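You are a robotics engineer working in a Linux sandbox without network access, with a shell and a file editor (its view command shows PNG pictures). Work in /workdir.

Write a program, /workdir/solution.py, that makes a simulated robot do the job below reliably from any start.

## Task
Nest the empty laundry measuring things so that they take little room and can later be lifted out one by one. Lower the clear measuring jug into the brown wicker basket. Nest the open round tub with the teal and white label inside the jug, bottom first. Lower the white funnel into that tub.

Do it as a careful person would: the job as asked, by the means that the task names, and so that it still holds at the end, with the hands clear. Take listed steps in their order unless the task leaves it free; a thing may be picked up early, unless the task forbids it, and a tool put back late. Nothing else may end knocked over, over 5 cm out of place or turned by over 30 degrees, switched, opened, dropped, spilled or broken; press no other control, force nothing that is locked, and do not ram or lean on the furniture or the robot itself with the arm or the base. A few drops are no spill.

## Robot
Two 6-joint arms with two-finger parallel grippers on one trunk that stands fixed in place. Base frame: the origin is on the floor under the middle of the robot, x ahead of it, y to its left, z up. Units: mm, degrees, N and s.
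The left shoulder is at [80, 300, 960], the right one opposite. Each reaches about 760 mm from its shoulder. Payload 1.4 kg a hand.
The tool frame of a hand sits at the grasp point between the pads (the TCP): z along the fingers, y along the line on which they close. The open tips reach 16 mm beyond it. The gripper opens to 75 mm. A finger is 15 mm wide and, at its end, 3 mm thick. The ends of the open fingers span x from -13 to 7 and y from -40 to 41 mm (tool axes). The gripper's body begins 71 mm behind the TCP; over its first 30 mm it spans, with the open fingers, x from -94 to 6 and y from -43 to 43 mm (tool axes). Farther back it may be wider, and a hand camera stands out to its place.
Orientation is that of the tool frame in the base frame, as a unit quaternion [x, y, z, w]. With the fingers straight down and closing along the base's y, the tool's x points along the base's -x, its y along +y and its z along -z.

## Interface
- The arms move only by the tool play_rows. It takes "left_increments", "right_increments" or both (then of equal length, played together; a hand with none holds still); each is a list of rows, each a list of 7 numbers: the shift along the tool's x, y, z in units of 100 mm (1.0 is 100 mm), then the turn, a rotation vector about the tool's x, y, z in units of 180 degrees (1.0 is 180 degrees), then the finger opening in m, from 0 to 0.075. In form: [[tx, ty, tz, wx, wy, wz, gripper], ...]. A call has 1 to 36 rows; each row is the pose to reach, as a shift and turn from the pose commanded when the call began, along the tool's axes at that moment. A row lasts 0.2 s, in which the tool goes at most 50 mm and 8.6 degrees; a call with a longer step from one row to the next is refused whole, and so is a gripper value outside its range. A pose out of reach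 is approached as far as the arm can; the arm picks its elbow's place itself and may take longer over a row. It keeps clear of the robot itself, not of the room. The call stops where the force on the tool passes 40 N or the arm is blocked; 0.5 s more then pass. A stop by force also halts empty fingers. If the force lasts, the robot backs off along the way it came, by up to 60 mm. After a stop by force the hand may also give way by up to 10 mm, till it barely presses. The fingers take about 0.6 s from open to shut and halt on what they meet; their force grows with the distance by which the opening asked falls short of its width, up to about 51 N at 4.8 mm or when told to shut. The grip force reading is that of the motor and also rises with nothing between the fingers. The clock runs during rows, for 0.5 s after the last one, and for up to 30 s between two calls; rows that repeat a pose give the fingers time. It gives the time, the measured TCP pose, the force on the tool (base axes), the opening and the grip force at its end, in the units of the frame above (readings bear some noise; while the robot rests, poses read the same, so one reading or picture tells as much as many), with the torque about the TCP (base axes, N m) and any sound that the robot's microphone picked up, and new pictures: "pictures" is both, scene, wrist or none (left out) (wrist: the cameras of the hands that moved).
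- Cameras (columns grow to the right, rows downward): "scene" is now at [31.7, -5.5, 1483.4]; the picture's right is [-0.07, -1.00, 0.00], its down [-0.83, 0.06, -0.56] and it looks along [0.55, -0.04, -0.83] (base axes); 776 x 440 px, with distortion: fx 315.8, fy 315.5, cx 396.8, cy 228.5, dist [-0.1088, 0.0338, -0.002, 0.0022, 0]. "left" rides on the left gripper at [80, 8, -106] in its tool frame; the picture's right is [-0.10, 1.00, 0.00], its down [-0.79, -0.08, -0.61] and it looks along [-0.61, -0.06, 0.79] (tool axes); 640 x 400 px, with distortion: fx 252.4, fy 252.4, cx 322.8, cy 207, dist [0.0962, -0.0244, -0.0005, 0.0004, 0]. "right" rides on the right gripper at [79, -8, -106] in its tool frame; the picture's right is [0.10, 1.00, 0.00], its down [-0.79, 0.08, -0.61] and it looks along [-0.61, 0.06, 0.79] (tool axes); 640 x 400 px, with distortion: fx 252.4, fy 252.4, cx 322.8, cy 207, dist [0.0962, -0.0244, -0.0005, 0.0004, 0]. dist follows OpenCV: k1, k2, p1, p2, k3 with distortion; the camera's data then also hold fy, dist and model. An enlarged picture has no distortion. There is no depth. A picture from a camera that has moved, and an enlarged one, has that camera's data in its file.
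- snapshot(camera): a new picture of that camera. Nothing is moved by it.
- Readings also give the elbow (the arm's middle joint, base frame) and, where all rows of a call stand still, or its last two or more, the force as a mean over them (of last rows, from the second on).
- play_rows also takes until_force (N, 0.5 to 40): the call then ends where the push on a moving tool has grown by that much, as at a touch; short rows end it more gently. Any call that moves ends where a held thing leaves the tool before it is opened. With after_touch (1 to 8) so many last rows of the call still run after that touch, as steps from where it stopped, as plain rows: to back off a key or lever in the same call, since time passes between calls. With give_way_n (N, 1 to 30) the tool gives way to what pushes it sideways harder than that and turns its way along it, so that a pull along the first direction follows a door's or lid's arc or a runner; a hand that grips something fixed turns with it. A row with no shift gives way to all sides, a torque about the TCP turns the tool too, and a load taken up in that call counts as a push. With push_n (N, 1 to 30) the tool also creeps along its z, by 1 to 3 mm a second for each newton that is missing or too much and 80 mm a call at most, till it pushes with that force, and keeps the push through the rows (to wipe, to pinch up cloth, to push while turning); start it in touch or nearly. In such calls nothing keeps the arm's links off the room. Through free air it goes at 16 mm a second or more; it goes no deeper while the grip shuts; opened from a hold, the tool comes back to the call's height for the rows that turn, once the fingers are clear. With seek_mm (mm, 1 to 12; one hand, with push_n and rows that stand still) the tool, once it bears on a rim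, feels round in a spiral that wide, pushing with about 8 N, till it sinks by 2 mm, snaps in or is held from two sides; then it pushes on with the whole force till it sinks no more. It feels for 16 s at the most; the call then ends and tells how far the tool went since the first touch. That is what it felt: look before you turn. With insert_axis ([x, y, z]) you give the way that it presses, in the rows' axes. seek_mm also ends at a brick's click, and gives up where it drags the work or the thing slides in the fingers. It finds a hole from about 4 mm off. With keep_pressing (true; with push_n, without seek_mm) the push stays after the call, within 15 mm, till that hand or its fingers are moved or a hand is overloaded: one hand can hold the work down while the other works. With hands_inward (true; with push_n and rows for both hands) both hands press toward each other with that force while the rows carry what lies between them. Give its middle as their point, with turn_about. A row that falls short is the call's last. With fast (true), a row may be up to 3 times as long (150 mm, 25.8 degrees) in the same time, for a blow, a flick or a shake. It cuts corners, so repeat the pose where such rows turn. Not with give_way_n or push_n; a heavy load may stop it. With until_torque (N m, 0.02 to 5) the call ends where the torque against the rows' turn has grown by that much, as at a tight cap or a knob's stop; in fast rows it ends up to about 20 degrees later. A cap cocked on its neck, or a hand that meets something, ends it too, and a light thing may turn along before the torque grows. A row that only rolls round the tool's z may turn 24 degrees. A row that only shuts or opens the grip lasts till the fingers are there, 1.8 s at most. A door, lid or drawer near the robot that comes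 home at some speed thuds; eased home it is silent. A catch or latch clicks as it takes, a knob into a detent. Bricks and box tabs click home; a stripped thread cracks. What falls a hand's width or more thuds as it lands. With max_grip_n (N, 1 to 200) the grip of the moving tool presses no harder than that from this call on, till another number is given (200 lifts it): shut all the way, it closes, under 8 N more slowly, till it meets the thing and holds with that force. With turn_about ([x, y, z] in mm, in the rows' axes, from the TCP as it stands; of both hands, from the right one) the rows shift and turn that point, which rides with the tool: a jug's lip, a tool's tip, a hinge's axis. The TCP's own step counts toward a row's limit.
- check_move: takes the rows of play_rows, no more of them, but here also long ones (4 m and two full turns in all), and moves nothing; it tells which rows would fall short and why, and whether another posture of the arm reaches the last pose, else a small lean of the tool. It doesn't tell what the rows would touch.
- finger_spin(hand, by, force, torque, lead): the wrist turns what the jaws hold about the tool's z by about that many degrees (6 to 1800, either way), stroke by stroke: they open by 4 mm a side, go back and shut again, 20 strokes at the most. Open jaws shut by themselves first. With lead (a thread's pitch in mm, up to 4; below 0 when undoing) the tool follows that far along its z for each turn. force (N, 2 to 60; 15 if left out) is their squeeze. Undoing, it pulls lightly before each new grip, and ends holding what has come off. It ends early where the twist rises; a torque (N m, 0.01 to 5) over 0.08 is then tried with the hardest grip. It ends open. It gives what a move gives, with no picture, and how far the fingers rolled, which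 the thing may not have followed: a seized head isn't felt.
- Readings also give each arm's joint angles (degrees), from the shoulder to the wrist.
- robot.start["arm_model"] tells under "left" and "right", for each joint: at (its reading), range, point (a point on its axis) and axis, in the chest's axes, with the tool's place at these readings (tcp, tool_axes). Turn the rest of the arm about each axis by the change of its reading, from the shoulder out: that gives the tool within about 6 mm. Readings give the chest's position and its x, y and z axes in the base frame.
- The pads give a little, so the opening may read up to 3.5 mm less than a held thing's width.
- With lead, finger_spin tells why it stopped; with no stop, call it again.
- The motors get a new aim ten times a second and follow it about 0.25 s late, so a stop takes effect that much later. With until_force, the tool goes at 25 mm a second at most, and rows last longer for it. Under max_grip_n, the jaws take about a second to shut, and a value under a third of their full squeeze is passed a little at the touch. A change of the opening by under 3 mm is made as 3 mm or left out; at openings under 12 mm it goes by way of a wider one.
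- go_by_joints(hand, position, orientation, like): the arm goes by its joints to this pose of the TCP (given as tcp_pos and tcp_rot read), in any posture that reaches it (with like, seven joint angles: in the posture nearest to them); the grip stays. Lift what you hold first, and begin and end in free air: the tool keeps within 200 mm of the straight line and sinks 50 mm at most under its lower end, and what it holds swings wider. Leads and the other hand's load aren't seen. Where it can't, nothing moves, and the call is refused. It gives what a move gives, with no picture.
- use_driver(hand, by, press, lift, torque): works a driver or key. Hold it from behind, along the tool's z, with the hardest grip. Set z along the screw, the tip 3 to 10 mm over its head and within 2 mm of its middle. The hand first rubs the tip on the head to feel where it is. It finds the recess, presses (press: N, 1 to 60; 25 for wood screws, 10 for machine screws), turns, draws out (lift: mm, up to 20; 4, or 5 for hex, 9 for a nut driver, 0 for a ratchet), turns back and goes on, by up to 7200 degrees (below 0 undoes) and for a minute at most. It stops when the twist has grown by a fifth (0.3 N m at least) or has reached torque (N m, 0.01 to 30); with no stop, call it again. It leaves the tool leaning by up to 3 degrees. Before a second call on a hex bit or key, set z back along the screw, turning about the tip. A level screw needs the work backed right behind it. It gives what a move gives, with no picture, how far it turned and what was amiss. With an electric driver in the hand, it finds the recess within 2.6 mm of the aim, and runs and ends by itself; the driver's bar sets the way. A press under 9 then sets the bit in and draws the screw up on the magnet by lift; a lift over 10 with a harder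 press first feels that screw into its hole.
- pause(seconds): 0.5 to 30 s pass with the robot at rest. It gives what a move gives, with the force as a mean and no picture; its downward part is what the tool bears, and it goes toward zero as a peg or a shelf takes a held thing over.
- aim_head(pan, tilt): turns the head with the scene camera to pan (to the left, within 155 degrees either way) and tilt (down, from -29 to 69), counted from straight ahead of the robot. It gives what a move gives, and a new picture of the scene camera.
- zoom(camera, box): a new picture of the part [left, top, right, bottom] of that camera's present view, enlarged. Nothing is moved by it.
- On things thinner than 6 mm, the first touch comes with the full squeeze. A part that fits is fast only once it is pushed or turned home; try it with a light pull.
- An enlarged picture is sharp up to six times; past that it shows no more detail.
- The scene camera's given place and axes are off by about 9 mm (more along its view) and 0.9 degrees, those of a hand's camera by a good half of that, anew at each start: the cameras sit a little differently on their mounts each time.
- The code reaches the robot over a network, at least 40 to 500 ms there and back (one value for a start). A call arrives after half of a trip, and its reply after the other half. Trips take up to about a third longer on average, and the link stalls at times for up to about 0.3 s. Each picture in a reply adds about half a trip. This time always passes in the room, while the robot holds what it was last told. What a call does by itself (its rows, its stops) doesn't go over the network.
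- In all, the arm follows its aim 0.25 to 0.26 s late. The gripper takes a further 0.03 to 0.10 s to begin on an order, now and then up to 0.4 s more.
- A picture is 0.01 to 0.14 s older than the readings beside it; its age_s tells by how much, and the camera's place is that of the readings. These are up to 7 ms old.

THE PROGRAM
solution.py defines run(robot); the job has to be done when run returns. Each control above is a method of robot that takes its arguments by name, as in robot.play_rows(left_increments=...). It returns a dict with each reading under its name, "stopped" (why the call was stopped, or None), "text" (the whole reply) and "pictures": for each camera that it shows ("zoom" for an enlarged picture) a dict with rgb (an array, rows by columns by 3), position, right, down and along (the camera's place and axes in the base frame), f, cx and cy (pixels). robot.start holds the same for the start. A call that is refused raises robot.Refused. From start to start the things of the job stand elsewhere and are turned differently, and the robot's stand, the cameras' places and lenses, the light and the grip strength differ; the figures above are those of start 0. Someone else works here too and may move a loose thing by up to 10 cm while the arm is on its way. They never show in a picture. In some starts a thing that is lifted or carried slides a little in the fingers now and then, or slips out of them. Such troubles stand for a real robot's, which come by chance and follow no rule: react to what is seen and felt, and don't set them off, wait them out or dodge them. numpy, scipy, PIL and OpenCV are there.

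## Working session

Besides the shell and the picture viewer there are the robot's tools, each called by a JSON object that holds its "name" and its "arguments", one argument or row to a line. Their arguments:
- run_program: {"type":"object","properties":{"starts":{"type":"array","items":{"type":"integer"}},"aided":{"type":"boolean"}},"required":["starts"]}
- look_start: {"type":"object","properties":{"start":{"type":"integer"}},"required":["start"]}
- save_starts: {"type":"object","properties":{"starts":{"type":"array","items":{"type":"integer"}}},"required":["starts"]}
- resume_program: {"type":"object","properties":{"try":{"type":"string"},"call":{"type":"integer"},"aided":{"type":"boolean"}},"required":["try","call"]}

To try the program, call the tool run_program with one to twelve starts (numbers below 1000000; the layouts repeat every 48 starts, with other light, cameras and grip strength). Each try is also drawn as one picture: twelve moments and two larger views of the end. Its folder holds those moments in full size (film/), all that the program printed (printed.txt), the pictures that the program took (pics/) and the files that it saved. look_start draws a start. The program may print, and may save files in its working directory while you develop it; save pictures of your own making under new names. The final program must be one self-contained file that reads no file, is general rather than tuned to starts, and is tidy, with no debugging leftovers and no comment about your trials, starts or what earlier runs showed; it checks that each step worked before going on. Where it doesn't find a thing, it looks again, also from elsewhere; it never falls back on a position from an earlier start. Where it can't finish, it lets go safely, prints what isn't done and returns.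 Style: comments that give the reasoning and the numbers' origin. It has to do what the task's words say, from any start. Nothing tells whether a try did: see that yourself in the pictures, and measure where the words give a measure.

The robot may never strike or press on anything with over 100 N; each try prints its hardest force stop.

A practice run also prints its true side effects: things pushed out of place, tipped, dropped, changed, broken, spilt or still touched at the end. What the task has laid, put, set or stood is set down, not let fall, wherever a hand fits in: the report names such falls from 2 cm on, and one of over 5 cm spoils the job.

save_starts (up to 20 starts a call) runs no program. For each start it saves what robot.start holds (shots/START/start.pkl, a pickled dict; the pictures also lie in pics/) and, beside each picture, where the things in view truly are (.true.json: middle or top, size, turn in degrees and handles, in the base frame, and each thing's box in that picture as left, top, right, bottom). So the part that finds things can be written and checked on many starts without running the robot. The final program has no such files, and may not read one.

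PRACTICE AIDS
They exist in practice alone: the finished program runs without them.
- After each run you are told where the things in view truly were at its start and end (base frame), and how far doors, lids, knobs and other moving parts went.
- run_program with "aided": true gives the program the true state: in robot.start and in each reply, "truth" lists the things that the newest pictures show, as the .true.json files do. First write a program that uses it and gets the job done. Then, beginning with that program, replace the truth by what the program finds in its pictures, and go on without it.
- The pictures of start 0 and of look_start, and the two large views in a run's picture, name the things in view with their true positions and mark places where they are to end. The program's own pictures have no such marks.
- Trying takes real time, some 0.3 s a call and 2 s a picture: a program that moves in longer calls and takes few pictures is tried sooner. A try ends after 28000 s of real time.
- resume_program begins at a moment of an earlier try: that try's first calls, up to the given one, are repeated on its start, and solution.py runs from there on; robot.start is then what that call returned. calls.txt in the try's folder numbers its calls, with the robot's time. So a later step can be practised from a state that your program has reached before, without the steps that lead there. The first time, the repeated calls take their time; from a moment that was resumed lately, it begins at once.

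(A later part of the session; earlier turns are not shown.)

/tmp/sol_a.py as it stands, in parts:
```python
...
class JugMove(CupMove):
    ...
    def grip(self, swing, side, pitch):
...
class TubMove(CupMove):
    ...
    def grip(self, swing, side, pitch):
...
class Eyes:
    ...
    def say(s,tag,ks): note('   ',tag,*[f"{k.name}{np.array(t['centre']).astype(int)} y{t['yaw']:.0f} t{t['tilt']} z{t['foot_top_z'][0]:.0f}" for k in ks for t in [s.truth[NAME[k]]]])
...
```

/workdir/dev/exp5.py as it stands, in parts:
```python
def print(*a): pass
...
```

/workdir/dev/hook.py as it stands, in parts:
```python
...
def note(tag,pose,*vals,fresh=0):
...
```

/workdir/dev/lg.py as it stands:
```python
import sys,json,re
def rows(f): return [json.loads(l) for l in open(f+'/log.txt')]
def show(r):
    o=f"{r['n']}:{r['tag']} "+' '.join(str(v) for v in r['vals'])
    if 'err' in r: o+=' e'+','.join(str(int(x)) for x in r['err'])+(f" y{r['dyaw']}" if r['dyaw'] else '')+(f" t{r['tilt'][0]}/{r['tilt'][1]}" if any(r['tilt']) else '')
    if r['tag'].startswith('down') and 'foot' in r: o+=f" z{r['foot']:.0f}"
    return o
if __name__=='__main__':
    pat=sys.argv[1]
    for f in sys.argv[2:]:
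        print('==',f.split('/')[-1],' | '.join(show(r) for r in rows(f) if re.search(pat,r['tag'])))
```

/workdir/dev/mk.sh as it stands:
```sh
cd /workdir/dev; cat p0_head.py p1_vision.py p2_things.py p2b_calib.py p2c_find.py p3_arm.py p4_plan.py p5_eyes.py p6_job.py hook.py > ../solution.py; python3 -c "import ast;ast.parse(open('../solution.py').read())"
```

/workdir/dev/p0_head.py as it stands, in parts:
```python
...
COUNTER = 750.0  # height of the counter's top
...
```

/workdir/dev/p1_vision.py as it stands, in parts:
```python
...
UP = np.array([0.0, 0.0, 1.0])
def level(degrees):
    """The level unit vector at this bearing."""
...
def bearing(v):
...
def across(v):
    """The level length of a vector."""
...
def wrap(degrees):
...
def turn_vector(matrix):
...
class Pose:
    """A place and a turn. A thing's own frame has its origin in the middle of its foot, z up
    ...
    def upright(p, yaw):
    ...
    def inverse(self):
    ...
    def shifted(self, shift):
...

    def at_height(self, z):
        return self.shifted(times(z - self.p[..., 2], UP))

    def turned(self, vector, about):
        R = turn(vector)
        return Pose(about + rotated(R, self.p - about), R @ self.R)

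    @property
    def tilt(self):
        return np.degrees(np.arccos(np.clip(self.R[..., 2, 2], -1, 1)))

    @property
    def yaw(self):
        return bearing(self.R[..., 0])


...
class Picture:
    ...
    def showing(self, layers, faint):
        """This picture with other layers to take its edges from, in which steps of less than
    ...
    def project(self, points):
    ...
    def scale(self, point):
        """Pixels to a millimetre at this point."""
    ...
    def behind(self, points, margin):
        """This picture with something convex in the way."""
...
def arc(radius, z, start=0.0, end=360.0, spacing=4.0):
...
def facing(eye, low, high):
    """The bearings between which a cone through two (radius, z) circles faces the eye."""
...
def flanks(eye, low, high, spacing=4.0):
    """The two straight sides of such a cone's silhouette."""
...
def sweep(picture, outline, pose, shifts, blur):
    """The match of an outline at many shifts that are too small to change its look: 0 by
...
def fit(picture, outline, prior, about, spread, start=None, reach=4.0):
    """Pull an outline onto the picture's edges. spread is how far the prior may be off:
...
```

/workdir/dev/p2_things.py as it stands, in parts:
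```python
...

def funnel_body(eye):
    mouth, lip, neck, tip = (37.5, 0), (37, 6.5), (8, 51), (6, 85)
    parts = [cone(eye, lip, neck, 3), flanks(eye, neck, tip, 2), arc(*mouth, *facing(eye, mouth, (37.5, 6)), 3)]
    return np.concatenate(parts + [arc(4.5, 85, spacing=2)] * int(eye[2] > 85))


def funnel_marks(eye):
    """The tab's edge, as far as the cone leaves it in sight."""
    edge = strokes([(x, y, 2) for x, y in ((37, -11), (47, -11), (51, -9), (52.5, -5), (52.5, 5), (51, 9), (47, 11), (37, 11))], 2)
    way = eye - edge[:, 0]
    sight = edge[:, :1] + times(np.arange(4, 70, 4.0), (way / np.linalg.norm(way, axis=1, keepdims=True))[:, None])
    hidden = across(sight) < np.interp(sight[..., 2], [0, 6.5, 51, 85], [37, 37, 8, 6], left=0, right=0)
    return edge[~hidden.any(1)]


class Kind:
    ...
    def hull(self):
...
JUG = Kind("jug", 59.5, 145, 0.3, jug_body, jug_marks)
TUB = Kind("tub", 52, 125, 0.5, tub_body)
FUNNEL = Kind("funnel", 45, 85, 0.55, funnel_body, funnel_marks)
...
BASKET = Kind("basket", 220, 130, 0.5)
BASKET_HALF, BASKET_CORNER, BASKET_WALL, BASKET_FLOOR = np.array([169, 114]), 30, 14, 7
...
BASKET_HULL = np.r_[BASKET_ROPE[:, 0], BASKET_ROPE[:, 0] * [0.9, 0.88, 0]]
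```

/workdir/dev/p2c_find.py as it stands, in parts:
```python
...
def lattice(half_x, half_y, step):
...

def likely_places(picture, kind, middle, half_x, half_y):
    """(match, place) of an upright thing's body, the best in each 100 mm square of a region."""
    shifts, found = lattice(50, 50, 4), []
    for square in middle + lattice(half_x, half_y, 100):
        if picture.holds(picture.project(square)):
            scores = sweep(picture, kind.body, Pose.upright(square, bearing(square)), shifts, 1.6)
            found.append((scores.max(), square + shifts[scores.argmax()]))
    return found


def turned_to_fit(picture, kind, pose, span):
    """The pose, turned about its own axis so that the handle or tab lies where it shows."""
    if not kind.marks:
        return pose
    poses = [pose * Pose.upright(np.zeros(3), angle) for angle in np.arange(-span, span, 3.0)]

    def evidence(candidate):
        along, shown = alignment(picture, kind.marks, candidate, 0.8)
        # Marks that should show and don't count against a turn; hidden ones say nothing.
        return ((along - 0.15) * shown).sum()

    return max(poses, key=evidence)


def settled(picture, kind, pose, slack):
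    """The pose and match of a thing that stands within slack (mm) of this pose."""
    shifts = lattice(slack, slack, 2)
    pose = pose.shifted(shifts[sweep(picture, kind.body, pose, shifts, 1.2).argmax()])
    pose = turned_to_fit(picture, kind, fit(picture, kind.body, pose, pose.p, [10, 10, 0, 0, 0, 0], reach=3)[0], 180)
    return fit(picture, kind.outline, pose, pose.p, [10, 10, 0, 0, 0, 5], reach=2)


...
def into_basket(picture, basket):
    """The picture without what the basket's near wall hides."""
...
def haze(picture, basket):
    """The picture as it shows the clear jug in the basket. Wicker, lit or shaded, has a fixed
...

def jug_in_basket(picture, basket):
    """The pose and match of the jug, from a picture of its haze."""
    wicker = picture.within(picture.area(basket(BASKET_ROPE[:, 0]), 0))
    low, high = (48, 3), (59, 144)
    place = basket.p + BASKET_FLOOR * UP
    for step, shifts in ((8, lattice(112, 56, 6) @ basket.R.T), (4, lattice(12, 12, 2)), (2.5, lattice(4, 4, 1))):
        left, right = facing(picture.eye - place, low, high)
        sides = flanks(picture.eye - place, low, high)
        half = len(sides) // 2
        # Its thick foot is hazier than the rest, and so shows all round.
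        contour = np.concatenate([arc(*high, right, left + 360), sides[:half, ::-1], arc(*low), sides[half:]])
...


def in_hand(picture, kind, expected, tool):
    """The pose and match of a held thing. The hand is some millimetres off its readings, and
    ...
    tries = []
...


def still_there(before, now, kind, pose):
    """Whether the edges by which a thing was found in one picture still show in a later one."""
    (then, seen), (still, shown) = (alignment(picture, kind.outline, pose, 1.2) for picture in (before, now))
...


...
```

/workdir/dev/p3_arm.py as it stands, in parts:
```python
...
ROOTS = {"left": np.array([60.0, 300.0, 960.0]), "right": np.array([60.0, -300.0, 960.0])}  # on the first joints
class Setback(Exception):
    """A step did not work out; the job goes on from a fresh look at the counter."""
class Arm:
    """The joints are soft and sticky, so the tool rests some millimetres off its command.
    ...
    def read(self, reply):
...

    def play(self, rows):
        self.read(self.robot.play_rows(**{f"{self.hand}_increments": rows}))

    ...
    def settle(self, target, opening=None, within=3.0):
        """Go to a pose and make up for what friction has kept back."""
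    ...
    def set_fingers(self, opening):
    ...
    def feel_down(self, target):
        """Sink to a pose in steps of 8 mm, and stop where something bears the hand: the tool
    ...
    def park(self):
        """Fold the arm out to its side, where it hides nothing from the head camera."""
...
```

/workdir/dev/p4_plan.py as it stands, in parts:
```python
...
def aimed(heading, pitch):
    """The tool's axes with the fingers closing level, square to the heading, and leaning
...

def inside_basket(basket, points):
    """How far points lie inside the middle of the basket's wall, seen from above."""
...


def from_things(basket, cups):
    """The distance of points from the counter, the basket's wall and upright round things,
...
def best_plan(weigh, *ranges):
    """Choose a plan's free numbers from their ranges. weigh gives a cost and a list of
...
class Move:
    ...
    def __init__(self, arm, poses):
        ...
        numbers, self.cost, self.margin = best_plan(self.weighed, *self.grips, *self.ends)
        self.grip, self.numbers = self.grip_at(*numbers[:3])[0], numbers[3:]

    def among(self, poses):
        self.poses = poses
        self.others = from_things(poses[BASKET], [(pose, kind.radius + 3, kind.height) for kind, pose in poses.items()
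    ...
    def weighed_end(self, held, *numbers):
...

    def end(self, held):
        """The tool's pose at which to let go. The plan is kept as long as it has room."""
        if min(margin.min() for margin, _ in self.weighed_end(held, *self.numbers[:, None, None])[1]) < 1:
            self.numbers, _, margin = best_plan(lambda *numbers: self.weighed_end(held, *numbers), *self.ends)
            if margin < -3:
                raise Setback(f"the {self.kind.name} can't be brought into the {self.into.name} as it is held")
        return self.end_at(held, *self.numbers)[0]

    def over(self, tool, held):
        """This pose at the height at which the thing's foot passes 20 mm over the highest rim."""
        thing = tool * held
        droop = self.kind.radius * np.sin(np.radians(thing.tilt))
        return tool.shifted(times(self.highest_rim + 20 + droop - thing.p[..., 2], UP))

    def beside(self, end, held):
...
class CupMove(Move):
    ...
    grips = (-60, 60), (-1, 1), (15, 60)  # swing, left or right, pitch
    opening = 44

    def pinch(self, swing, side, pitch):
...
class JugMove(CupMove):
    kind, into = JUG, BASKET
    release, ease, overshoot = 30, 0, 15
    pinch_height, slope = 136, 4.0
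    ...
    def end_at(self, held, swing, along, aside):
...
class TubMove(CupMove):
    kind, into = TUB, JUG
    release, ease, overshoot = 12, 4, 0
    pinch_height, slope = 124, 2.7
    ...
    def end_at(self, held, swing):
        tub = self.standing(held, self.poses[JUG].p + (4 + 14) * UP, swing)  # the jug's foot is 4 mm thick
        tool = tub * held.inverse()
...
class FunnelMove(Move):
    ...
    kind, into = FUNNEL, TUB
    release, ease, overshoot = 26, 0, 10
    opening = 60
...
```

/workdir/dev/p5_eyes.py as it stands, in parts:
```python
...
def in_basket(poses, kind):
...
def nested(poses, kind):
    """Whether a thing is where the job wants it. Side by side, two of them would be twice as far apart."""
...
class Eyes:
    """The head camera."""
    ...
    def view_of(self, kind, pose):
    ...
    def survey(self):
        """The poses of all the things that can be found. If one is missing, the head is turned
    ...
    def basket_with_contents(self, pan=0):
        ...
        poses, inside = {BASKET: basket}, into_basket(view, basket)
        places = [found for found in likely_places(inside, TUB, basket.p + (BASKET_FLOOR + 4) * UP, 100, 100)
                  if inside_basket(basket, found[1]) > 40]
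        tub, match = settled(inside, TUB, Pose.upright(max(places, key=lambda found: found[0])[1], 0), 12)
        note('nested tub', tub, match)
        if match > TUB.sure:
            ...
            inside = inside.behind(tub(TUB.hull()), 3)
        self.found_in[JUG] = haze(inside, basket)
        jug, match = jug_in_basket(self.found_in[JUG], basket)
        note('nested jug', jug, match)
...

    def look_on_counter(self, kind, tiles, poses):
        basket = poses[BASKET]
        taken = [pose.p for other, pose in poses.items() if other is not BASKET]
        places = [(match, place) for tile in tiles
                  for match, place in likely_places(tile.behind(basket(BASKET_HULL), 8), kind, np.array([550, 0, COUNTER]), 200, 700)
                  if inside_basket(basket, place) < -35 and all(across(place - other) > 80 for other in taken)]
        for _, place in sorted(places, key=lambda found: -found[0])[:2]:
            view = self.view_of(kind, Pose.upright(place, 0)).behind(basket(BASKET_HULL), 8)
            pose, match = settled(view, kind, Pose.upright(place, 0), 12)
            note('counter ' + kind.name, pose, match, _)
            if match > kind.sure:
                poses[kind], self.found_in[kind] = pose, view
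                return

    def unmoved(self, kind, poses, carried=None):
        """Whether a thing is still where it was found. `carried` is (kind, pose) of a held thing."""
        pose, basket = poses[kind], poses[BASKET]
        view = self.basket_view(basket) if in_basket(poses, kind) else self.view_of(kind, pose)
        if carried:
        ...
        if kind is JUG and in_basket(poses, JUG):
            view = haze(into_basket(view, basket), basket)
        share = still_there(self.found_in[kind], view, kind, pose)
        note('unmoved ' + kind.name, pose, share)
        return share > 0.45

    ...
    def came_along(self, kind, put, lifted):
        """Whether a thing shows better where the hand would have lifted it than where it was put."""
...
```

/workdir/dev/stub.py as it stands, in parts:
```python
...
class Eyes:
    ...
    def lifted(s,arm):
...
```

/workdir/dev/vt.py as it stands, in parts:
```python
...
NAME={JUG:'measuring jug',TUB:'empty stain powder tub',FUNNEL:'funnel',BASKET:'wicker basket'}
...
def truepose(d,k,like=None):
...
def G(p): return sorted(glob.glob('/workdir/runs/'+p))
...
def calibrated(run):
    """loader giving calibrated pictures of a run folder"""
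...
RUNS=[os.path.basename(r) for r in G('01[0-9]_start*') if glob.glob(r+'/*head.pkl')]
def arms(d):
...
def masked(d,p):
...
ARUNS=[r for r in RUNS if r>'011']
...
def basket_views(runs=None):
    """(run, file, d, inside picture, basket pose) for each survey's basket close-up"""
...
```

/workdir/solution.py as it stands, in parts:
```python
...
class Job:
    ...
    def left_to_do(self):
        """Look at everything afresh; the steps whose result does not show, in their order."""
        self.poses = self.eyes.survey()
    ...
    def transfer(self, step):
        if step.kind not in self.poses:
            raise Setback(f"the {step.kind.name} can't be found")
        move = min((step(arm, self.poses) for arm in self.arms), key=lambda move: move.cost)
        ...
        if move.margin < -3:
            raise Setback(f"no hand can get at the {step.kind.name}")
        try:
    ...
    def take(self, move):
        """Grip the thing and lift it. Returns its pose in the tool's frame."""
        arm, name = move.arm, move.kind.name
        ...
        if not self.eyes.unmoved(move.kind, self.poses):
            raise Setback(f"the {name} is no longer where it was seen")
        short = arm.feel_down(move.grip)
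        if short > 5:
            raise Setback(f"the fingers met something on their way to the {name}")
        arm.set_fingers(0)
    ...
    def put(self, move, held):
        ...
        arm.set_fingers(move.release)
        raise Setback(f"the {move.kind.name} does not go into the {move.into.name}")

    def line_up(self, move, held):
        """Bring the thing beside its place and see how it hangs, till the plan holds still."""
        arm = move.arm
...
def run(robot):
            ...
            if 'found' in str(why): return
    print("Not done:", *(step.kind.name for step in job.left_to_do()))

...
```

View /tmp/m.png

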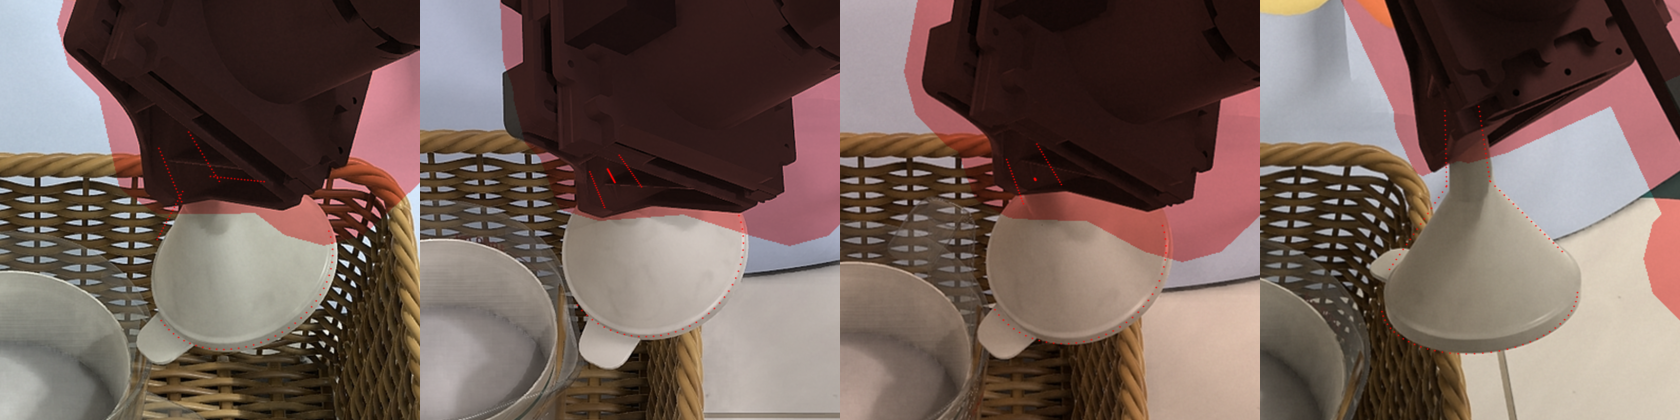

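```bash
cd /workdir/dev && python3 - <<'E'
s=open('p2_things.py').read()
a=s.index('def funnel_body'); b=s.index('def funnel_marks')
s=s[:a]+'''def funnel_body(eye):
    mouth, lip, neck, tip = (37.5, 0), (37.5, 6), (8, 51), (6, 85)
    (left, right), (far_left, far_right) = facing(eye, mouth, lip), facing(eye, lip, neck)
    parts = [arc(*mouth, left, right, 3), arc(*lip, far_left, left, 3), arc(*lip, right, far_right, 3), flanks(eye, neck, tip, 2)]
    if far_right - far_left < 359:  # from steeply above, the cone has no flanks
        parts.append(flanks(eye, lip, neck, 3))
    if eye[2] > 85:
        parts.append(arc(4.5, 85, spacing=2))
    return np.concatenate(parts)


'''+s[b:]
open('p2_things.py','w').write(s)
E
cat > t13.py <<'E'
import vt
from vt import *
from lg import rows
def plain(p,pt,size=6):
    size=int(size*p.scale(pt))|1
    b=cv2.morphologyEx(cv2.GaussianBlur(p.rgb[...,2],(0,0),0.7),cv2.MORPH_OPEN,np.ones((size,size)))
    return p.showing([np.log(b+60)],0.02)
def ih(picture,kind,expected,tool,sz,st,yaw=0):
    shifts = lattice(21, 21, 3); tries = []
    for angle in range(-18, 19, 6):
        pose = expected.turned(angle * tool.R[:, 1], tool.p)
        scores = sweep(picture, kind.body, pose, shifts, 1.6)
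        tries.append((scores.max() - 0.006 * abs(angle), pose, shifts[scores.argmax()]))
    _, prior, shift = max(tries, key=lambda one: one[0])
    return fit(picture, kind.outline if yaw else kind.body, prior, tool.p, [10, 10, sz, st, st, yaw], prior.shifted(shift),reach=3)
if __name__=='__main__':
 for K in (FUNNEL,TUB):
  S=[]
  for r in [r for r in ARUNS if r>'015']:
    for e in [x for x in rows('../runs/'+r) if x['tag']=='expected '+K.name][:1]:
        d,p=calibrated(r)(G(r+f"/{e['n']:03d}_*.pkl")[0]); p=masked(d,p); E=Pose(e['p'],e['R']); tool=arms(d)['right' if K is FUNNEL else 'left'].pose; t=d['truth'][NAME[K]]
        o=f"{r[-2:]} {np.array(e['err'],int)} t{t['tilt']}"; row=[e['err']+[E.tilt-t['tilt']]]
        for pic,sz,st,y in ((p,2,3,0),(p,4,3,4),(plain(p,E.p),2,3,0),(plain(p,E.p),4,3,4)):
            Q,m=ih(pic,K,E,tool,sz,st,y); er=Q([7.5*(K is FUNNEL),0,K.height/2])-t['centre']; row.append([*er,Q.tilt-t['tilt']])
            o+=f" |{er.round().astype(int)} t{Q.tilt:.0f} {m:.2f}"
        S.append(row)
        if K is FUNNEL: print(o)
  print(np.sqrt((np.array(S)**2).mean(0)).round(1).tolist())
E
python3 t13.py; cat > t10.py <<'E'
from vt import *
from t13 import plain
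for r in RUNS:
    L=calibrated(r); T=[L(f) for f in G(r+'/*tile?.pkl') or G(r+'/00[78]_*.pkl')]; d=T[1][0]; d['truth'].update({k:v for k,v in T[0][0]['truth'].items()}); o=r[-2:]
    k=FUNNEL; P=truepose(d,k); B=truepose(d,BASKET)
    c=sorted([x for _,p in T for x in likely_places(p.behind(B(BASKET_HULL),8),k,np.array([550,0,750.]),200,700)],key=lambda x:-x[0])
    good=[s for s,q in c if np.linalg.norm(q-P.p)<8]; bad=[(s,q) for s,q in c if np.linalg.norm(q-P.p)>25]
    o+=f' {max(good+[0]):.2f}/{bad[0][0]:.2f}'
    fs=G(r+f'/*_z_{k.name}.pkl') or (r>'014' and G(r+'/010_*.pkl'))
    if fs:
        Q,m=settled(L(fs[0])[1],k,Pose.upright(P.p+[5,4,0],bearing(P.p)),12); o+=f' {(Q.p-P.p)[:2].round()} y{wrap(Q.yaw-P.yaw):.0f} {m:.2f}'
    print(o,end=' | ')
print()
for r,f,d,p,B in basket_views([r for r in ARUNS if r>'015']):
    F=truepose(d,FUNNEL); T=truepose(d,TUB)
    if not 758<T.p[2]<770: continue
    q=plain(p,B.p).behind(T(TUB.hull()),3)
    c=[x for x in likely_places(q,FUNNEL,B.p+7*UP,100,100) if inside_basket(B,x[1])>35]; s,pl=max(c,key=lambda x:x[0]); Q,m=settled(q,FUNNEL,Pose.upright(pl,0),12)
    print(r[-2:],f'{s:.2f} {m:.2f}',(Q.p-F.p).round() if across(Q.p-F.p)<30 else '',end=' | ')
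E
python3 t10.py
```

```text
54 [ 7  6 -3] t22 |[ 1 -1 -4] t22 0.72 |[ 2 -1 -4] t22 0.72 |[ 1 -1 -3] t22 0.91 |[ 0 -1 -2] t22 0.91
55 [ 0  1 -2] t22 |[ 1 -1 -3] t23 0.67 |[ 2 -1 -4] t23 0.68 |[ 0 -1 -2] t22 0.91 |[ 0 -1 -1] t22 0.91
57 [ 0 -2  1] t24 |[-1 -1  0] t25 0.46 |[ 0 -2 -2] t25 0.59 |[-2 -1  0] t24 0.57 |[-2 -2 -1] t24 0.70
59 [ 3 -3  3] t23 |[-2  0  2] t23 0.47 |[-2  0  1] t24 0.61 |[-3 -1  2] t22 0.44 |[-3 -1  2] t23 0.60
60 [1 1 0] t22 |[ 2 -2 -3] t23 0.81 |[ 3 -3 -5] t23 0.81 |[ 1 -2 -2] t23 0.65 |[ 3 -2 -5] t22 0.65
61 [-2 -4  3] t24 |[-3 -2  2] t24 0.44 |[-2 -2  2] t24 0.59 |[-3 -2  2] t24 0.42 |[-2 -2  1] t23 0.58
64 [0 0 3] t22 |[-2 -2  1] t22 0.66 |[ 0 -2 -2] t22 0.68 |[-3 -2  2] t22 0.92 |[-2 -2  0] t22 0.92
65 [ 1  2 -1] t23 |[ 1 -2 -2] t23 0.56 |[ 2 -2 -4] t23 0.64 |[-1 -2 -1] t23 0.73 |[-1 -1 -1] t23 0.81
67 [ 1 -1  1] t21 |[ 0 -2  0] t22 0.66 |[ 2 -2 -2] t21 0.67 |[-1 -2  1] t21 0.80 |[-1 -2  1] t22 0.78
[[2.7, 2.8, 2.2, 0.8], [1.6, 1.6, 2.3, 0.6], [1.9, 1.8, 3.2, 0.5], [1.8, 1.5, 1.9, 0.5], [1.8, 1.7, 2.0, 0.4]]
[[4.4, 3.4, 3.5, 2.2], [1.3, 1.0, 1.0, 0.2], [1.8, 1.0, 1.4, 0.2], [3.3, 1.6, 2.2, 0.9], [3.3, 1.6, 2.4, 0.9]]
t0 0.57/0.35 [-3. -1.] y-1 0.74 | 12 0.58/0.37 [-2. -0.] y-1 0.71 | 14 0.62/0.35 [-2. -0.] y1 0.75 | 17 0.59/0.40 [-0. -1.] y-2 0.71 | 19 0.59/0.42 [-3. -1.] y2 0.73 | 26 0.71/0.51 [-2. -2.] y-2 0.81 | 28 0.62/0.34 [-2.  1.] y-2 0.79 | t8 0.59/0.39 [-1. -1.] y-1 0.77 | 49 0.53/0.35 | 50 0.59/0.37 | 51 0.71/0.43 | 53 0.63/0.34 | 56 0.63/0.39 | 58 0.59/0.44 | 66 0.66/0.36 | 73 0.53/0.37 | 48 0.54/0.36 [-2.  0.] y-1 0.76 | 52 0.64/0.36 [-2. -1.] y1 0.83 | 54 0.57/0.36 [-2. -1.] y2 0.73 | 54 0.57/0.36 [-2. -1.] y2 0.71 | 55 0.60/0.37 [-2. -0.] y1 0.82 | 57 0.63/0.36 [-3. -1.] y-1 0.83 | 59 0.63/0.37 [-2.  0.] y-1 0.84 | 60 0.60/0.34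 [-2. -0.] y-1 0.79 | 61 0.57/0.38 [-1. -1.] y-2 0.79 | 62 0.66/0.40 [-3. -1.] y1 0.82 | 64 0.66/0.36 [-2. -0.] y-1 0.82 | 65 0.57/0.33 [-2. -1.] y-2 0.72 | 67 0.53/0.36 [-1. -1.] y1 0.72 | 
54 0.22 0.24  | 54 0.27 0.31 [ -9. -18.  23.] | 55 0.23 0.19  | 55 0.56 0.59 [ 1. -1. -1.] | 57 0.30 0.23  | 57 0.30 0.22  | 59 0.23 0.20  | 59 0.23 0.22  | 60 0.21 0.25  | 60 0.22 0.28  | Traceback (most recent call last):
  File "/workdir/dev/t10.py", line 18, in <module>
    c=[x for x in likely_places(q,FUNNEL,B.p+7*UP,100,100) if inside_basket(B,x[1])>35]; s,pl=max(c,key=lambda x:x[0]); Q,m=settled(q,FUNNEL,Pose.upright(pl,0),12)
                                                                                              ~~~^^^^^^^^^^^^^^^^^^^^^
ValueError: max() iterable argument is empty
```

```bash
cd /workdir/dev && python3 - <<'E'
s=open('p2c_find.py').read()
a=s.index('def likely_places'); b=s.index('def turned_to_fit')
s=s[:a]+'''def likely_places(picture, kind, squares, allowed):
    """(match, pose) of an upright thing's body: the best in each 100 mm square of a region."""
    found = []
    for square in squares:
        shifts = lattice(50, 50, 4)
        places = square + shifts
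        shifts = shifts[allowed(places) & picture.holds(picture.project(places + 0.8 * kind.height * UP))]
        if len(shifts):
            pose = Pose.upright(square, bearing(square))
            scores = sweep(picture, kind.body, pose, shifts, 1.6)
            found.append((scores.max(), pose.shifted(shifts[scores.argmax()])))
    return sorted(found, key=lambda one: -one[0])


'''+s[b:]
s=s.replace("def turned_to_fit(picture, kind, pose, span)","def turned_to_fit(picture, kind, pose)").replace("np.arange(-span, span, 3.0)","np.arange(0, 360, 3.0)").replace("reach=3)[0], 180)","reach=3)[0])")
a=s.index('def in_hand'); b=s.index('def still_there')
s=s[:a]+'''def standing_in(picture, kind, basket):
    """The pose and match of the likeliest upright thing of this kind in the basket."""
    squares = basket.p + (BASKET_FLOOR + 4 * (kind is TUB)) * UP + lattice(100, 100, 100)
    found = likely_places(picture, kind, squares, lambda places: inside_basket(basket, places) > 40)
    return settled(picture, kind, found[0][1], 8) if found else (basket, 0)


def in_hand(picture, kind, expected, tool):
    """The pose and match of a held thing. The hand is up to 15 mm off its readings, and the
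    thing may have swung between the pads. One picture hardly tells its distance, so its
    height is kept near what the readings say."""
    shifts, tries = lattice(21, 21, 3), []
    for angle in range(-24, 25, 6):
        pose = expected.turned(angle * tool.R[:, 1], tool.p)
        scores = sweep(picture, kind.body, pose, shifts, 1.6)
        tries.append((scores.max() - 0.005 * abs(angle), pose, shifts[scores.argmax()]))
    _, prior, shift = max(tries, key=lambda one: one[0])
    return fit(picture, kind.outline, prior, tool.p, [10, 10, 3, 3, 3, 4], prior.shifted(shift), reach=3)


'''+s[b:]
a=s.index('def jug_in_basket')
s=s[:a]+'''def without_weave(picture, basket):
    """The picture as it shows white things in the basket: wicker is dark in blue, and opening
    takes out the bright gaps of the weave."""
    size = int(6 * picture.scale(basket.p)) | 1
    blue = cv2.morphologyEx(cv2.GaussianBlur(picture.rgb[..., 2], (0, 0), 0.7), cv2.MORPH_OPEN, np.ones((size, size)))
    return picture.showing([np.log(blue + 60)], 0.02)


'''+s[a:]
s=s.replace('''    """Whether the edges by which a thing was found in one picture still show in a later one."""''','''    """What share of the edges by which a thing was found in one picture shows in a later one."""''')
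open('p2c_find.py','w').write(s)

s=open('p4_plan.py').read()
a=s.index('def inside_basket'); b=s.index('def from_things')
ib=s[a:b]; s=s[:a]+s[b:]
t=open('p2_things.py').read(); t+='\n\n'+ib.rstrip()+'\n'; open('p2_things.py','w').write(t)
a=s.index('    def end(self, held)'); b=s.index('    def over(')
s=s[:a]+'''    def end(self, held):
        """The tool's pose at which to let go. The plan is changed only if it has lost its room,
        and then as little as will do."""
        def weigh(*numbers):
            cost, margins = self.weighed_end(held, *numbers)
            return cost + sum(((new - old) / 20) ** 2 for new, old in zip(numbers, self.numbers)), margins

        if min(margin.min() for margin, _ in weigh(*self.numbers[:, None, None])[1]) < -2:
            self.numbers, _, margin = best_plan(weigh, *self.ends)
            if margin < -5:
                raise Setback(f"the {self.kind.name} can't be brought into the {self.into.name} as it is held")
        return self.end_at(held, *self.numbers)[0]

'''+s[b:]
s=s.replace("release, ease, overshoot = 30, 0, 15","release, overshoot, gaps = 30, 15, (1.5, 11)")
s=s.replace("release, ease, overshoot = 12, 4, 0","release, overshoot, gaps = 12, 0, (1.5, 11)").replace("(4 + 14) * UP","(4 + 16) * UP")
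s=s.replace("release, ease, overshoot = 26, 0, 10","release, overshoot, gaps = 26, 10, (10, 21)")
open('p4_plan.py','w').write(s)

s=open('p5_eyes.py').read()
a=s.index("        places = [found for found in likely_places(inside, TUB"); b=s.index("        note('nested tub'")
s=s[:a]+"        tub, match = standing_in(inside, TUB, basket)\n"+s[b:]
s=s.replace('''        self.found_in[JUG] = haze(inside, basket)
''','''            if FUNNEL not in poses:
                view = without_weave(inside, basket)
                funnel, match = standing_in(view, FUNNEL, basket)
                note('loose funnel', funnel, match)
                if match > 0.45:
                    poses[FUNNEL], self.found_in[FUNNEL] = funnel, view
        self.found_in[JUG] = haze(inside, basket)
''')
a=s.index("    def look_on_counter"); b=s.index("    def unmoved")
s=s[:a]+'''    def look_on_counter(self, kind, tiles, poses):
        hull = poses[BASKET](BASKET_HULL)

        def free(places):
            return np.all([across(places - pose.p) > 80 for other, pose in poses.items() if other is not BASKET]
                          + [inside_basket(poses[BASKET], places) < -30], axis=0)

        squares = np.array([550, 0, COUNTER]) + lattice(200, 700, 100)
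        places = [found for tile in tiles for found in likely_places(tile.behind(hull, 8), kind, squares, free)]
        for _, place in sorted(places, key=lambda one: -one[0])[:2]:
            view = self.view_of(kind, place).behind(hull, 8)
            pose, match = settled(view, kind, place, 12)
            note('counter ' + kind.name, pose, match, _)
            if match > kind.sure:
                poses[kind], self.found_in[kind] = pose, view
                return

'''+s[b:]
s=s.replace('''            view = haze(into_basket(view, basket), basket)
''','''            view = haze(into_basket(view, basket), basket)
        if kind is FUNNEL and in_basket(poses, FUNNEL):
            view = without_weave(view, basket)
''')
open('p5_eyes.py','w').write(s)
E
cat > p6_job.py <<'E'


# ---------------------------------------------------------------- the job

class Job:
    def __init__(self, robot):
        self.arms = [Arm(robot, hand) for hand in ROOTS]
        for arm in self.arms:
            arm.move(Pose(arm.pose.p + 90 * UP, aimed(0, 15)))  # the hands start as low as the things' rims
            arm.park()
        self.eyes = Eyes(robot, self.arms)
        self.poses = {}

    def left_to_do(self):
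        """Look at everything afresh; the steps whose result does not show, in their order."""
        self.poses = self.eyes.survey()
        return [step for step in (JugMove, TubMove, FunnelMove) if not nested(self.poses, step.kind)]

    def transfer(self, step):
        if step.kind not in self.poses:
            raise Setback(f"the {step.kind.name} can't be found")
        move = min((step(arm, self.poses) for arm in self.arms), key=lambda move: move.cost)
        note('plan', None, move.arm.hand, 180 - move.grip.tilt, move.margin, *move.numbers)
        if move.margin < -3:
            raise Setback(f"no hand can get at the {step.kind.name}")
        arm = move.arm
        try:
            self.put(move, self.take(move))
        except Setback:
            self.set_back(move)
            raise
        finally:
            arm.settle(arm.pose.at_height(max(arm.pose.p[2], 975)), within=8)  # the fingers then clear every rim
            arm.park()

    def take(self, move):
        """Grip the thing and lift it. Returns its pose in the tool's frame."""
        arm, name = move.arm, move.kind.name
        arm.move(move.lifted, move.opening)
        arm.settle(move.grip.at_height(move.thing.p[2] + move.kind.height + 40))
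        if not self.eyes.unmoved(move.kind, self.poses):
            raise Setback(f"the {name} is no longer where it was seen")
        short = arm.feel_down(move.grip)
        if short > 5:
            raise Setback(f"the fingers met something on their way to the {name}")
        arm.set_fingers(0)
        note('grip', None, short, arm.gap)
        if not move.gaps[0] < arm.gap < move.gaps[1]:
            arm.set_fingers(move.opening)
            raise Setback(f"the fingers did not shut on the {name} as they should")
        held = arm.pose.inverse() * move.thing
        self.carry(move, move.lifted)
        return held

    def carry(self, move, target, within=5):
        move.arm.settle(target, within=within)
        self.check_hold(move)

    def check_hold(self, move):
        if not move.arm.holds:
            raise Setback(f"the {move.kind.name} has slipped out of the fingers")

    def put(self, move, held):
        arm = move.arm
        for _ in range(4):
            held = self.line_up(move, held)
            if self.eyes.unmoved(move.into, self.poses, (move.kind, arm.pose * held)) and self.lower(move, held):
                return self.let_go(move, held)
            # From where the thing was lifted, the arm hides nothing of the basket.
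            self.carry(move, move.over(arm.pose, held))
            self.carry(move, move.lifted, within=20)
            self.poses.update(self.eyes.basket_with_contents())
            move.among(self.poses)
        raise Setback(f"the {move.kind.name} does not go into the {move.into.name}")

    def line_up(self, move, held):
        """Bring the thing beside its place and see how it hangs, till the plan holds still."""
        arm = move.arm
        for looks in range(3):
            beside = move.beside(move.end(held), held)
            step = arm.pose.inverse() * beside
            if looks and np.linalg.norm(step.p) < 25 and np.linalg.norm(turn_vector(step.R)) < 10:
                break
            self.carry(move, beside)
            if move.kind is JUG:  # too faint to be measured so, and the basket has room to spare
                break
            held = arm.pose.inverse() * self.eyes.held(move.kind, arm.pose * held, arm.pose)
        return held

    def lower(self, move, held):
        """Lower the thing by feel. Returns whether it got down to its place."""
        arm, end = move.arm, move.end(held)
        self.carry(move, move.over(end, held), within=3)
        note('over ' + move.kind.name, arm.pose * held, 0, fresh=1)
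        short = arm.feel_down(end.shifted(-move.overshoot * UP)) - move.overshoot
        self.check_hold(move)
        note('down ' + move.kind.name, arm.pose * held, short, *move.numbers, fresh=1)
        return short < move.allowance

    def let_go(self, move, held):
        arm = move.arm
        if move.kind is not TUB:
            return arm.set_fingers(move.release)
        # The outer finger has no room to open, so the hand gives way toward the tub's middle.
        inward = level(bearing((arm.pose * held).p - arm.pose.p))
        arm.move(arm.pose.shifted(4 * inward), move.release)
        arm.set_fingers(move.release)
        # That finger is a wedge between tub and jug, and could lift both. Rolling the hand
        # inward about the fingertip takes it off both walls.
        seated, low = self.poses[JUG].shifted(4 * UP), arm.pose
        for roll in (12, 20, 26):
            rolled = low.turned(roll * np.cross(UP, inward), low([0, 0, 16]) - 6 * inward)
            arm.settle(rolled)
            arm.settle(rolled.shifted(45 * UP), within=6)
            if not self.eyes.came_along(TUB, seated, seated.shifted(arm.pose.p - rolled.p)):
                return
            note('HANGS', None, 0)
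        arm.settle(rolled)
        raise Stuck("the tub clings to the fingers")

    def set_back(self, move):
        """Stand what the hand still holds where it was taken from."""
        arm = move.arm
        if arm.holds:
            arm.settle(arm.pose.at_height(move.lifted.p[2]), within=8)
            arm.settle(move.lifted)
            arm.feel_down(move.grip.shifted(-10 * UP))
        if arm.opening == 0:
            arm.set_fingers(move.release)


class Stuck(Exception):
    pass


def run(robot):
    job = Job(robot)
    for _ in range(7):
        steps = job.left_to_do()
        if not steps:
            return
        try:
            job.transfer(steps[0])
        except Setback as why:
            note('SETBACK', None, str(why))
            if 'found' in str(why): return
    print("Not done:", *(step.kind.name for step in job.left_to_do()))
E
python3 - <<'E'
s=open('/workdir/dev/p3_arm.py').read()
s=s.replace('''    def play(self, rows):''','''    @property
    def holds(self):
        """Shut on nothing, the fingers read under 1 mm; the thinnest wall reads as 3 mm."""
        return self.opening == 0 and self.gap > 1.5

    def play(self, rows):''')
open('/workdir/dev/p3_arm.py','w').write(s)
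s=open('/workdir/dev/p4_plan.py').read()
s=s.replace('''numbers[3:]

    def among''','''numbers[3:]
        self.lifted = self.over(self.grip, self.grip.inverse() * self.thing)

    def among''')
s=s.replace("    opening = 44\n","    opening, gaps, allowance = 44, (1.5, 11), 22\n").replace("release, overshoot, gaps = 30, 15, (1.5, 11)","release, overshoot = 30, 15").replace("release, overshoot, gaps = 12, 0, (1.5, 11)","release, overshoot = 12, 0")
s+='''
    @property
    def allowance(self):
        """How far short it may stop, if it is not to drop by more than 48 mm."""
        return 48 - self.numbers[2]
'''
open('/workdir/dev/p4_plan.py','w').write(s)
E
sh mk.sh
```

```text
(no output)
```

{"name": "run_program", "arguments": {
  "starts": [62,54,55,64,70,71,72,74],
  "aided": true
}}

```text
start 62: the program ran to its end; ended at 268 s after 188 calls; force stops 0; side effects: none; picture: runs/016_start62/film.png
truly, at the start (base frame, mm): measuring jug middle [467.0, -316.0, 822.0], turned -84.0 degrees; wicker basket middle [450.0, 50.0, 815.0], turned -90.0 degrees; empty stain powder tub middle [479.0, 320.0, 813.0], turned 126.0 degrees; funnel middle [404.0, -477.0, 792.0], turned -73.0 degrees; top left built-in cupboard drawer middle [509.0, 363.0, 556.0], slid to 0.0 (shut 0.0, open 353.0); grey trousers middle [544.0, -893.0, 764.0], its own corners (two of the hem, then the upper outer ends) [[322.0, -1160.0, 752.0], [518.0, -1322.0, 756.0], [754.0, -952.0, 756.0], [882.0, -676.0, 757.0]], the middle of its top edge [834.0, -845.0, 752.0], 54% lying open
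truly, at the end (base frame, mm): measuring jug middle [452.0, 20.0, 830.0], turned -42.0 degrees; wicker basket middle [450.0, 50.0, 815.0], turned -90.0 degrees; empty stain powder tub middle [442.0, 29.0, 825.0], turned 63.0 degrees; funnel middle [453.0, 33.0, 820.0], turned 18.0 degrees
truly, parts that move: top left built-in cupboard drawer slides from 0 (shut) to 353 (open) mm: 0 at the start, 0 to 0 on the way, 0 at the end; work light rocker turns from -7 (shut) to 7 (open) degrees: 7 at the start, 7 to 7 on the way, 7 at the end; right built-in cupboard door turns from 0 (shut) to 108 (open) degrees: 0 at the start, 0 to 0 on the way, 0 at the end

start 54: the program ran to its end; ended at 341 s after 218 calls; force stops 0; side effects: none; picture: runs/016_start54/film.png
truly, at the start (base frame, mm): measuring jug middle [437.0, -197.0, 822.0], turned -74.0 degrees; wicker basket middle [450.0, 100.0, 815.0], turned -90.0 degrees; empty stain powder tub middle [474.0, 394.0, 813.0], turned -109.0 degrees; funnel middle [491.0, -407.0, 792.0], turned -105.0 degrees; top left built-in cupboard drawer middle [509.0, 413.0, 556.0], slid to 0.0 (shut 0.0, open 353.0)
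truly, at the end (base frame, mm): measuring jug middle [438.0, 48.0, 830.0], turned -144.0 degrees; wicker basket middle [450.0, 100.0, 815.0], turned -90.0 degrees; empty stain powder tub middle [450.0, 55.0, 825.0], turned 118.0 degrees; funnel middle [462.0, 54.0, 820.0], turned -18.0 degrees
truly, parts that move: top left built-in cupboard drawer slides from 0 (shut) to 353 (open) mm: 0 at the start, 0 to 0 on the way, 0 at the end; work light rocker turns from -7 (shut) to 7 (open) degrees: 7 at the start, 7 to 7 on the way, 7 at the end

start 55: the program ran to its end; ended at 233 s after 173 calls; force stops 0; side effects: none; picture: runs/016_start55/film.png
truly, at the start (base frame, mm): measuring jug middle [581.0, -282.0, 822.0], turned -163.0 degrees; wicker basket middle [505.0, 11.0, 815.0], turned 89.0 degrees; empty stain powder tub middle [538.0, 385.0, 813.0], turned 9.0 degrees; funnel middle [551.0, -573.0, 792.0], turned -70.0 degrees; top left built-in cupboard drawer middle [609.0, 313.0, 556.0], slid to 0.0 (shut 0.0, open 353.0)
truly, at the end (base frame, mm): measuring jug middle [494.0, -11.0, 830.0], turned -118.0 degrees; wicker basket middle [505.0, 11.0, 815.0], turned 89.0 degrees; empty stain powder tub middle [502.0, 1.0, 825.0], turned -26.0 degrees; funnel middle [512.0, 9.0, 821.0], turned 23.0 degrees
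truly, parts that move: top left built-in cupboard drawer slides from 0 (shut) to 353 (open) mm: 0 at the start, 0 to 0 on the way, 0 at the end; work light rocker turns from -7 (shut) to 7 (open) degrees: 7 at the start, 7 to 7 on the way, 7 at the end; lower floor light rocker turns from -7 (shut) to 7 (open) degrees: 7 at the start, 7 to 7 on the way, 7 at the end; top right built-in cupboard drawer slides from 0 (shut) to 353 (open) mm: 0 at the start, 0 to 0 on the way, 0 at the end

start 64: the program ran to its end; ended at 212 s after 171 calls; force stops 0; side effects: none; picture: runs/016_start64/film.png
truly, at the start (base frame, mm): measuring jug middle [441.0, -245.0, 822.0], turned -165.0 degrees; wicker basket middle [472.0, 106.0, 815.0], turned -99.0 degrees; empty stain powder tub middle [441.0, 425.0, 813.0], turned -20.0 degrees; funnel middle [421.0, -521.0, 792.0], turned -42.0 degrees; top left built-in cupboard drawer middle [559.0, 363.0, 556.0], slid to 0.0 (shut 0.0, open 353.0)
truly, at the end (base frame, mm): measuring jug middle [444.0, 67.0, 830.0], turned -130.0 degrees; wicker basket middle [472.0, 106.0, 815.0], turned -99.0 degrees; empty stain powder tub middle [455.0, 77.0, 825.0], turned -62.0 degrees; funnel middle [464.0, 85.0, 821.0], turned 31.0 degrees
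truly, parts that move: top left built-in cupboard drawer slides from 0 (shut) to 353 (open) mm: 0 at the start, 0 to 0 on the way, 0 at the end; work light rocker turns from -7 (shut) to 7 (open) degrees: 7 at the start, 7 to 7 on the way, 7 at the end; top right built-in cupboard drawer slides from 0 (shut) to 353 (open) mm: 0 at the start, 0 to 0 on the way, 0 at the end

start 70: the program ran to its end; ended at 280 s after 186 calls; force stops 0; side effects: none; picture: runs/016_start70/film.png
truly, at the start (base frame, mm): measuring jug middle [418.0, -218.0, 822.0], turned -82.0 degrees; wicker basket middle [500.0, 100.0, 815.0], turned -90.0 degrees; empty stain powder tub middle [464.0, 497.0, 813.0], turned -115.0 degrees; funnel middle [451.0, -412.0, 792.0], turned -71.0 degrees; top left built-in cupboard drawer middle [559.0, 413.0, 556.0], slid to 0.0 (shut 0.0, open 353.0)
truly, at the end (base frame, mm): measuring jug middle [496.0, 50.0, 830.0], turned -21.0 degrees; wicker basket middle [500.0, 100.0, 815.0], turned -90.0 degrees; empty stain powder tub middle [482.0, 54.0, 825.0], turned -174.0 degrees; funnel middle [495.0, 50.0, 821.0], turned -29.0 degrees
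truly, parts that move: top left built-in cupboard drawer slides from 0 (shut) to 353 (open) mm: 0 at the start, 0 to 0 on the way, 0 at the end; work light rocker turns from -7 (shut) to 7 (open) degrees: 7 at the start, 7 to 7 on the way, 7 at the end

start 71: the program ran to its end; ended at 353 s after 228 calls; force stops 0; side effects: none; picture: runs/016_start71/film.png
truly, at the start (base frame, mm): measuring jug middle [484.0, -279.0, 822.0], turned 28.0 degrees; wicker basket middle [500.0, 50.0, 815.0], turned -90.0 degrees; empty stain powder tub middle [506.0, 316.0, 813.0], turned 54.0 degrees; funnel middle [576.0, -480.0, 792.0], turned 95.0 degrees; top left built-in cupboard drawer middle [559.0, 363.0, 556.0], slid to 0.0 (shut 0.0, open 353.0)
truly, at the end (base frame, mm): measuring jug middle [500.0, 22.0, 830.0], turned 36.0 degrees; wicker basket middle [500.0, 50.0, 815.0], turned -90.0 degrees; empty stain powder tub middle [489.0, 12.0, 825.0], turned 14.0 degrees; funnel middle [488.0, 26.0, 821.0], turned 115.0 degrees
truly, parts that move: top left built-in cupboard drawer slides from 0 (shut) to 353 (open) mm: 0 at the start, 0 to 0 on the way, 0 at the end; work light rocker turns from -7 (shut) to 7 (open) degrees: 7 at the start, 7 to 7 on the way, 7 at the end; top right built-in cupboard drawer slides from 0 (shut) to 353 (open) mm: 0 at the start, 0 to 0 on the way, 0 at the end

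start 72: the program ran to its end; ended at 252 s after 176 calls; force stops 0; side effects: none; picture: runs/016_start72/film.png
truly, at the start (base frame, mm): measuring jug middle [467.0, -259.0, 822.0], turned -39.0 degrees; wicker basket middle [460.0, 91.0, 815.0], turned -89.0 degrees; empty stain powder tub middle [443.0, 435.0, 813.0], turned -146.0 degrees; funnel middle [463.0, -489.0, 792.0], turned -84.0 degrees; top left built-in cupboard drawer middle [559.0, 413.0, 556.0], slid to 0.0 (shut 0.0, open 353.0)
truly, at the end (base frame, mm): measuring jug middle [466.0, 47.0, 830.0], turned -43.0 degrees; wicker basket middle [460.0, 91.0, 815.0], turned -89.0 degrees; empty stain powder tub middle [457.0, 57.0, 825.0], turned 157.0 degrees; funnel middle [468.0, 62.0, 821.0], turned 18.0 degrees
truly, parts that move: top left built-in cupboard drawer slides from 0 (shut) to 353 (open) mm: 0 at the start, 0 to 0 on the way, 0 at the end; work light rocker turns from -7 (shut) to 7 (open) degrees: 7 at the start, 7 to 7 on the way, 7 at the end; top right built-in cupboard drawer slides from 0 (shut) to 353 (open) mm: 0 at the start, 0 to 0 on the way, 0 at the end

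start 74: the program ran to its end; ended at 224 s after 175 calls; force stops 0; side effects: none; picture: runs/016_start74/film.png
truly, at the start (base frame, mm): measuring jug middle [529.0, -228.0, 822.0], turned -84.0 degrees; wicker basket middle [535.0, 93.0, 815.0], turned -85.0 degrees; empty stain powder tub middle [621.0, 362.0, 813.0], turned -97.0 degrees; funnel middle [594.0, -417.0, 792.0], turned 49.0 degrees
truly, at the end (base frame, mm): measuring jug middle [532.0, 17.0, 830.0], turned -27.0 degrees; wicker basket middle [535.0, 93.0, 815.0], turned -85.0 degrees; empty stain powder tub middle [519.0, 24.0, 825.0], turned -144.0 degrees; funnel middle [519.0, 38.0, 821.0], turned 122.0 degrees
truly, parts that move: work light rocker turns from -7 (shut) to 7 (open) degrees: 7 at the start, 7 to 7 on the way, 7 at the end; lower floor light rocker turns from -7 (shut) to 7 (open) degrees: 7 at the start, 7 to 7 on the way, 7 at the end; top left built-in cupboard drawer slides from 0 (shut) to 353 (open) mm: 0 at the start, 0 to 0 on the way, 0 at the end; top right built-in cupboard drawer slides from 0 (shut) to 353 (open) mm: 0 at the start, 0 to 0 on the way, 0 at the end
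```

```bash
cd /workdir && cp solution.py dev/good_016.py
cat > dev/an.py <<'E'
"""anomalies and ranges over runs"""
import sys,collections,numpy as np
from lg import rows,show
R=collections.defaultdict(list)
for f in sys.argv[1:]:
    rs=rows(f); odd=[]; seen=collections.Counter()
    for r in rs:
        t,v=r['tag'],r['vals']; e=r.get('err'); big=e and np.linalg.norm(e)
        if t in('SETBACK','STOP','HANGS'): odd.append(f"{r['n']}:{t} "+(v[0][:52] if t!='HANGS' else ''))
        elif t.startswith(('counter','nested','loose','basket')):
            R[t+(' true' if big is not None and big<30 else ' false')].append(v[0])
            if big and 6<big<30 and t!='nested jug': odd.append(show(r))
        elif t=='hole':
            T,F=r['truth']['tub'],r['truth'].get('funnel',[0,0]); R['hole '+str(bool(np.hypot(T[0]-F[0],T[1]-F[1])<45))].append(v[0])
        elif t.startswith('unmoved'):
            R[t+(' true' if big<12 or (t=='unmoved jug' and big<32) else ' moved')].append(v[0])
        elif t.startswith('held'):
            R[t].append(v[0]); R[t+' err'].append(round(big,1))
        elif t.startswith('over'): R[t+' err'].append(round(np.hypot(*e[:2]),1))
        elif t.startswith('down'):
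            R[t+' short'].append(v[0]); R[t+' fall'].append(r['foot']-{'jug':757,'tub':762,'funnel':764}[t.split()[1]]); seen[t]+=1
            if seen[t]>1 or v[0]>10: odd.append(show(r))
        elif t.startswith('along'): R['along there'].append(v[0]); R['along here'].append(v[1])
        elif t=='grip': R['gap '+('funnel' if v[1]>10 else 'cup')].append(v[1])
    if odd: print(f.split('/')[-1],' | '.join(odd))
print('; '.join(f"{k} n{len(v)} {min(v):g}..{max(v):g}" for k,v in sorted(R.items())))
E
cd dev; python3 an.py ../runs/016_*
```

```text
016_start54 22:STOP stopped in row 5 (left hand): the held thing left th | 22:SETBACK the tub has slipped out of the fingers | 29:STOP stopped in row 6 (left hand): the held thing left th | 29:SETBACK the tub has slipped out of the fingers
016_start62 22:SETBACK the tub is no longer where it was seen
016_start70 56:SETBACK the funnel can't be found
016_start71 12:SETBACK the jug is no longer where it was seen | 23:down jug 11.1 -12.46 -44.92 17.72 e-2,-5,8 y-1 t1/3 z756 | 30:STOP stopped in row 6 (left hand): the held thing left th | 30:SETBACK the tub has slipped out of the fingers | 37:STOP stopped in row 6 (left hand): the held thing left th | 37:SETBACK the tub has slipped out of the fingers
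along here n8 0.38..0.52; along there n8 0.69..0.83; basket true n40 0.92..0.99; counter funnel false n6 0.19..0.37; counter funnel true n30 0.72..0.83; counter jug true n9 0.42..0.7; counter tub true n22 0.66..0.86; down funnel fall n8 -3..20; down funnel short n8 -10.68..2.7; down jug fall n8 -5..1; down jug short n8 0.2..11.1; down tub fall n8 15..17; down tub short n8 -0.66..4.17; gap cup n20 3.1..5.3; gap funnel n8 14.4..16.7; held funnel n8 0.51..0.71; held funnel err n8 1.4..5.5; held tub n8 0.78..0.89; held tub err n8 0..2.4; hole False n8 0.13..0.25; hole True n10 0.28..0.78; loose funnel false n11 0.17..0.3; nested jug false n15 0.1..0.42; nested jug true n25 0.31..0.6; nested tub false n22 0.15..0.38; nested tub true n18 0.7..0.86; over funnel err n8 1.4..5.1; over jug err n8 2..8; over tub err n8 0..6.1; unmoved basket true n8 0.97..1; unmoved funnel true n8 0.77..0.98; unmoved jug moved n1 0.04..0.04; unmoved jug true n16 0.81..1.01; unmoved tub moved n1 -0.06..-0.06; unmoved tub true n20 0.92..1.01
```

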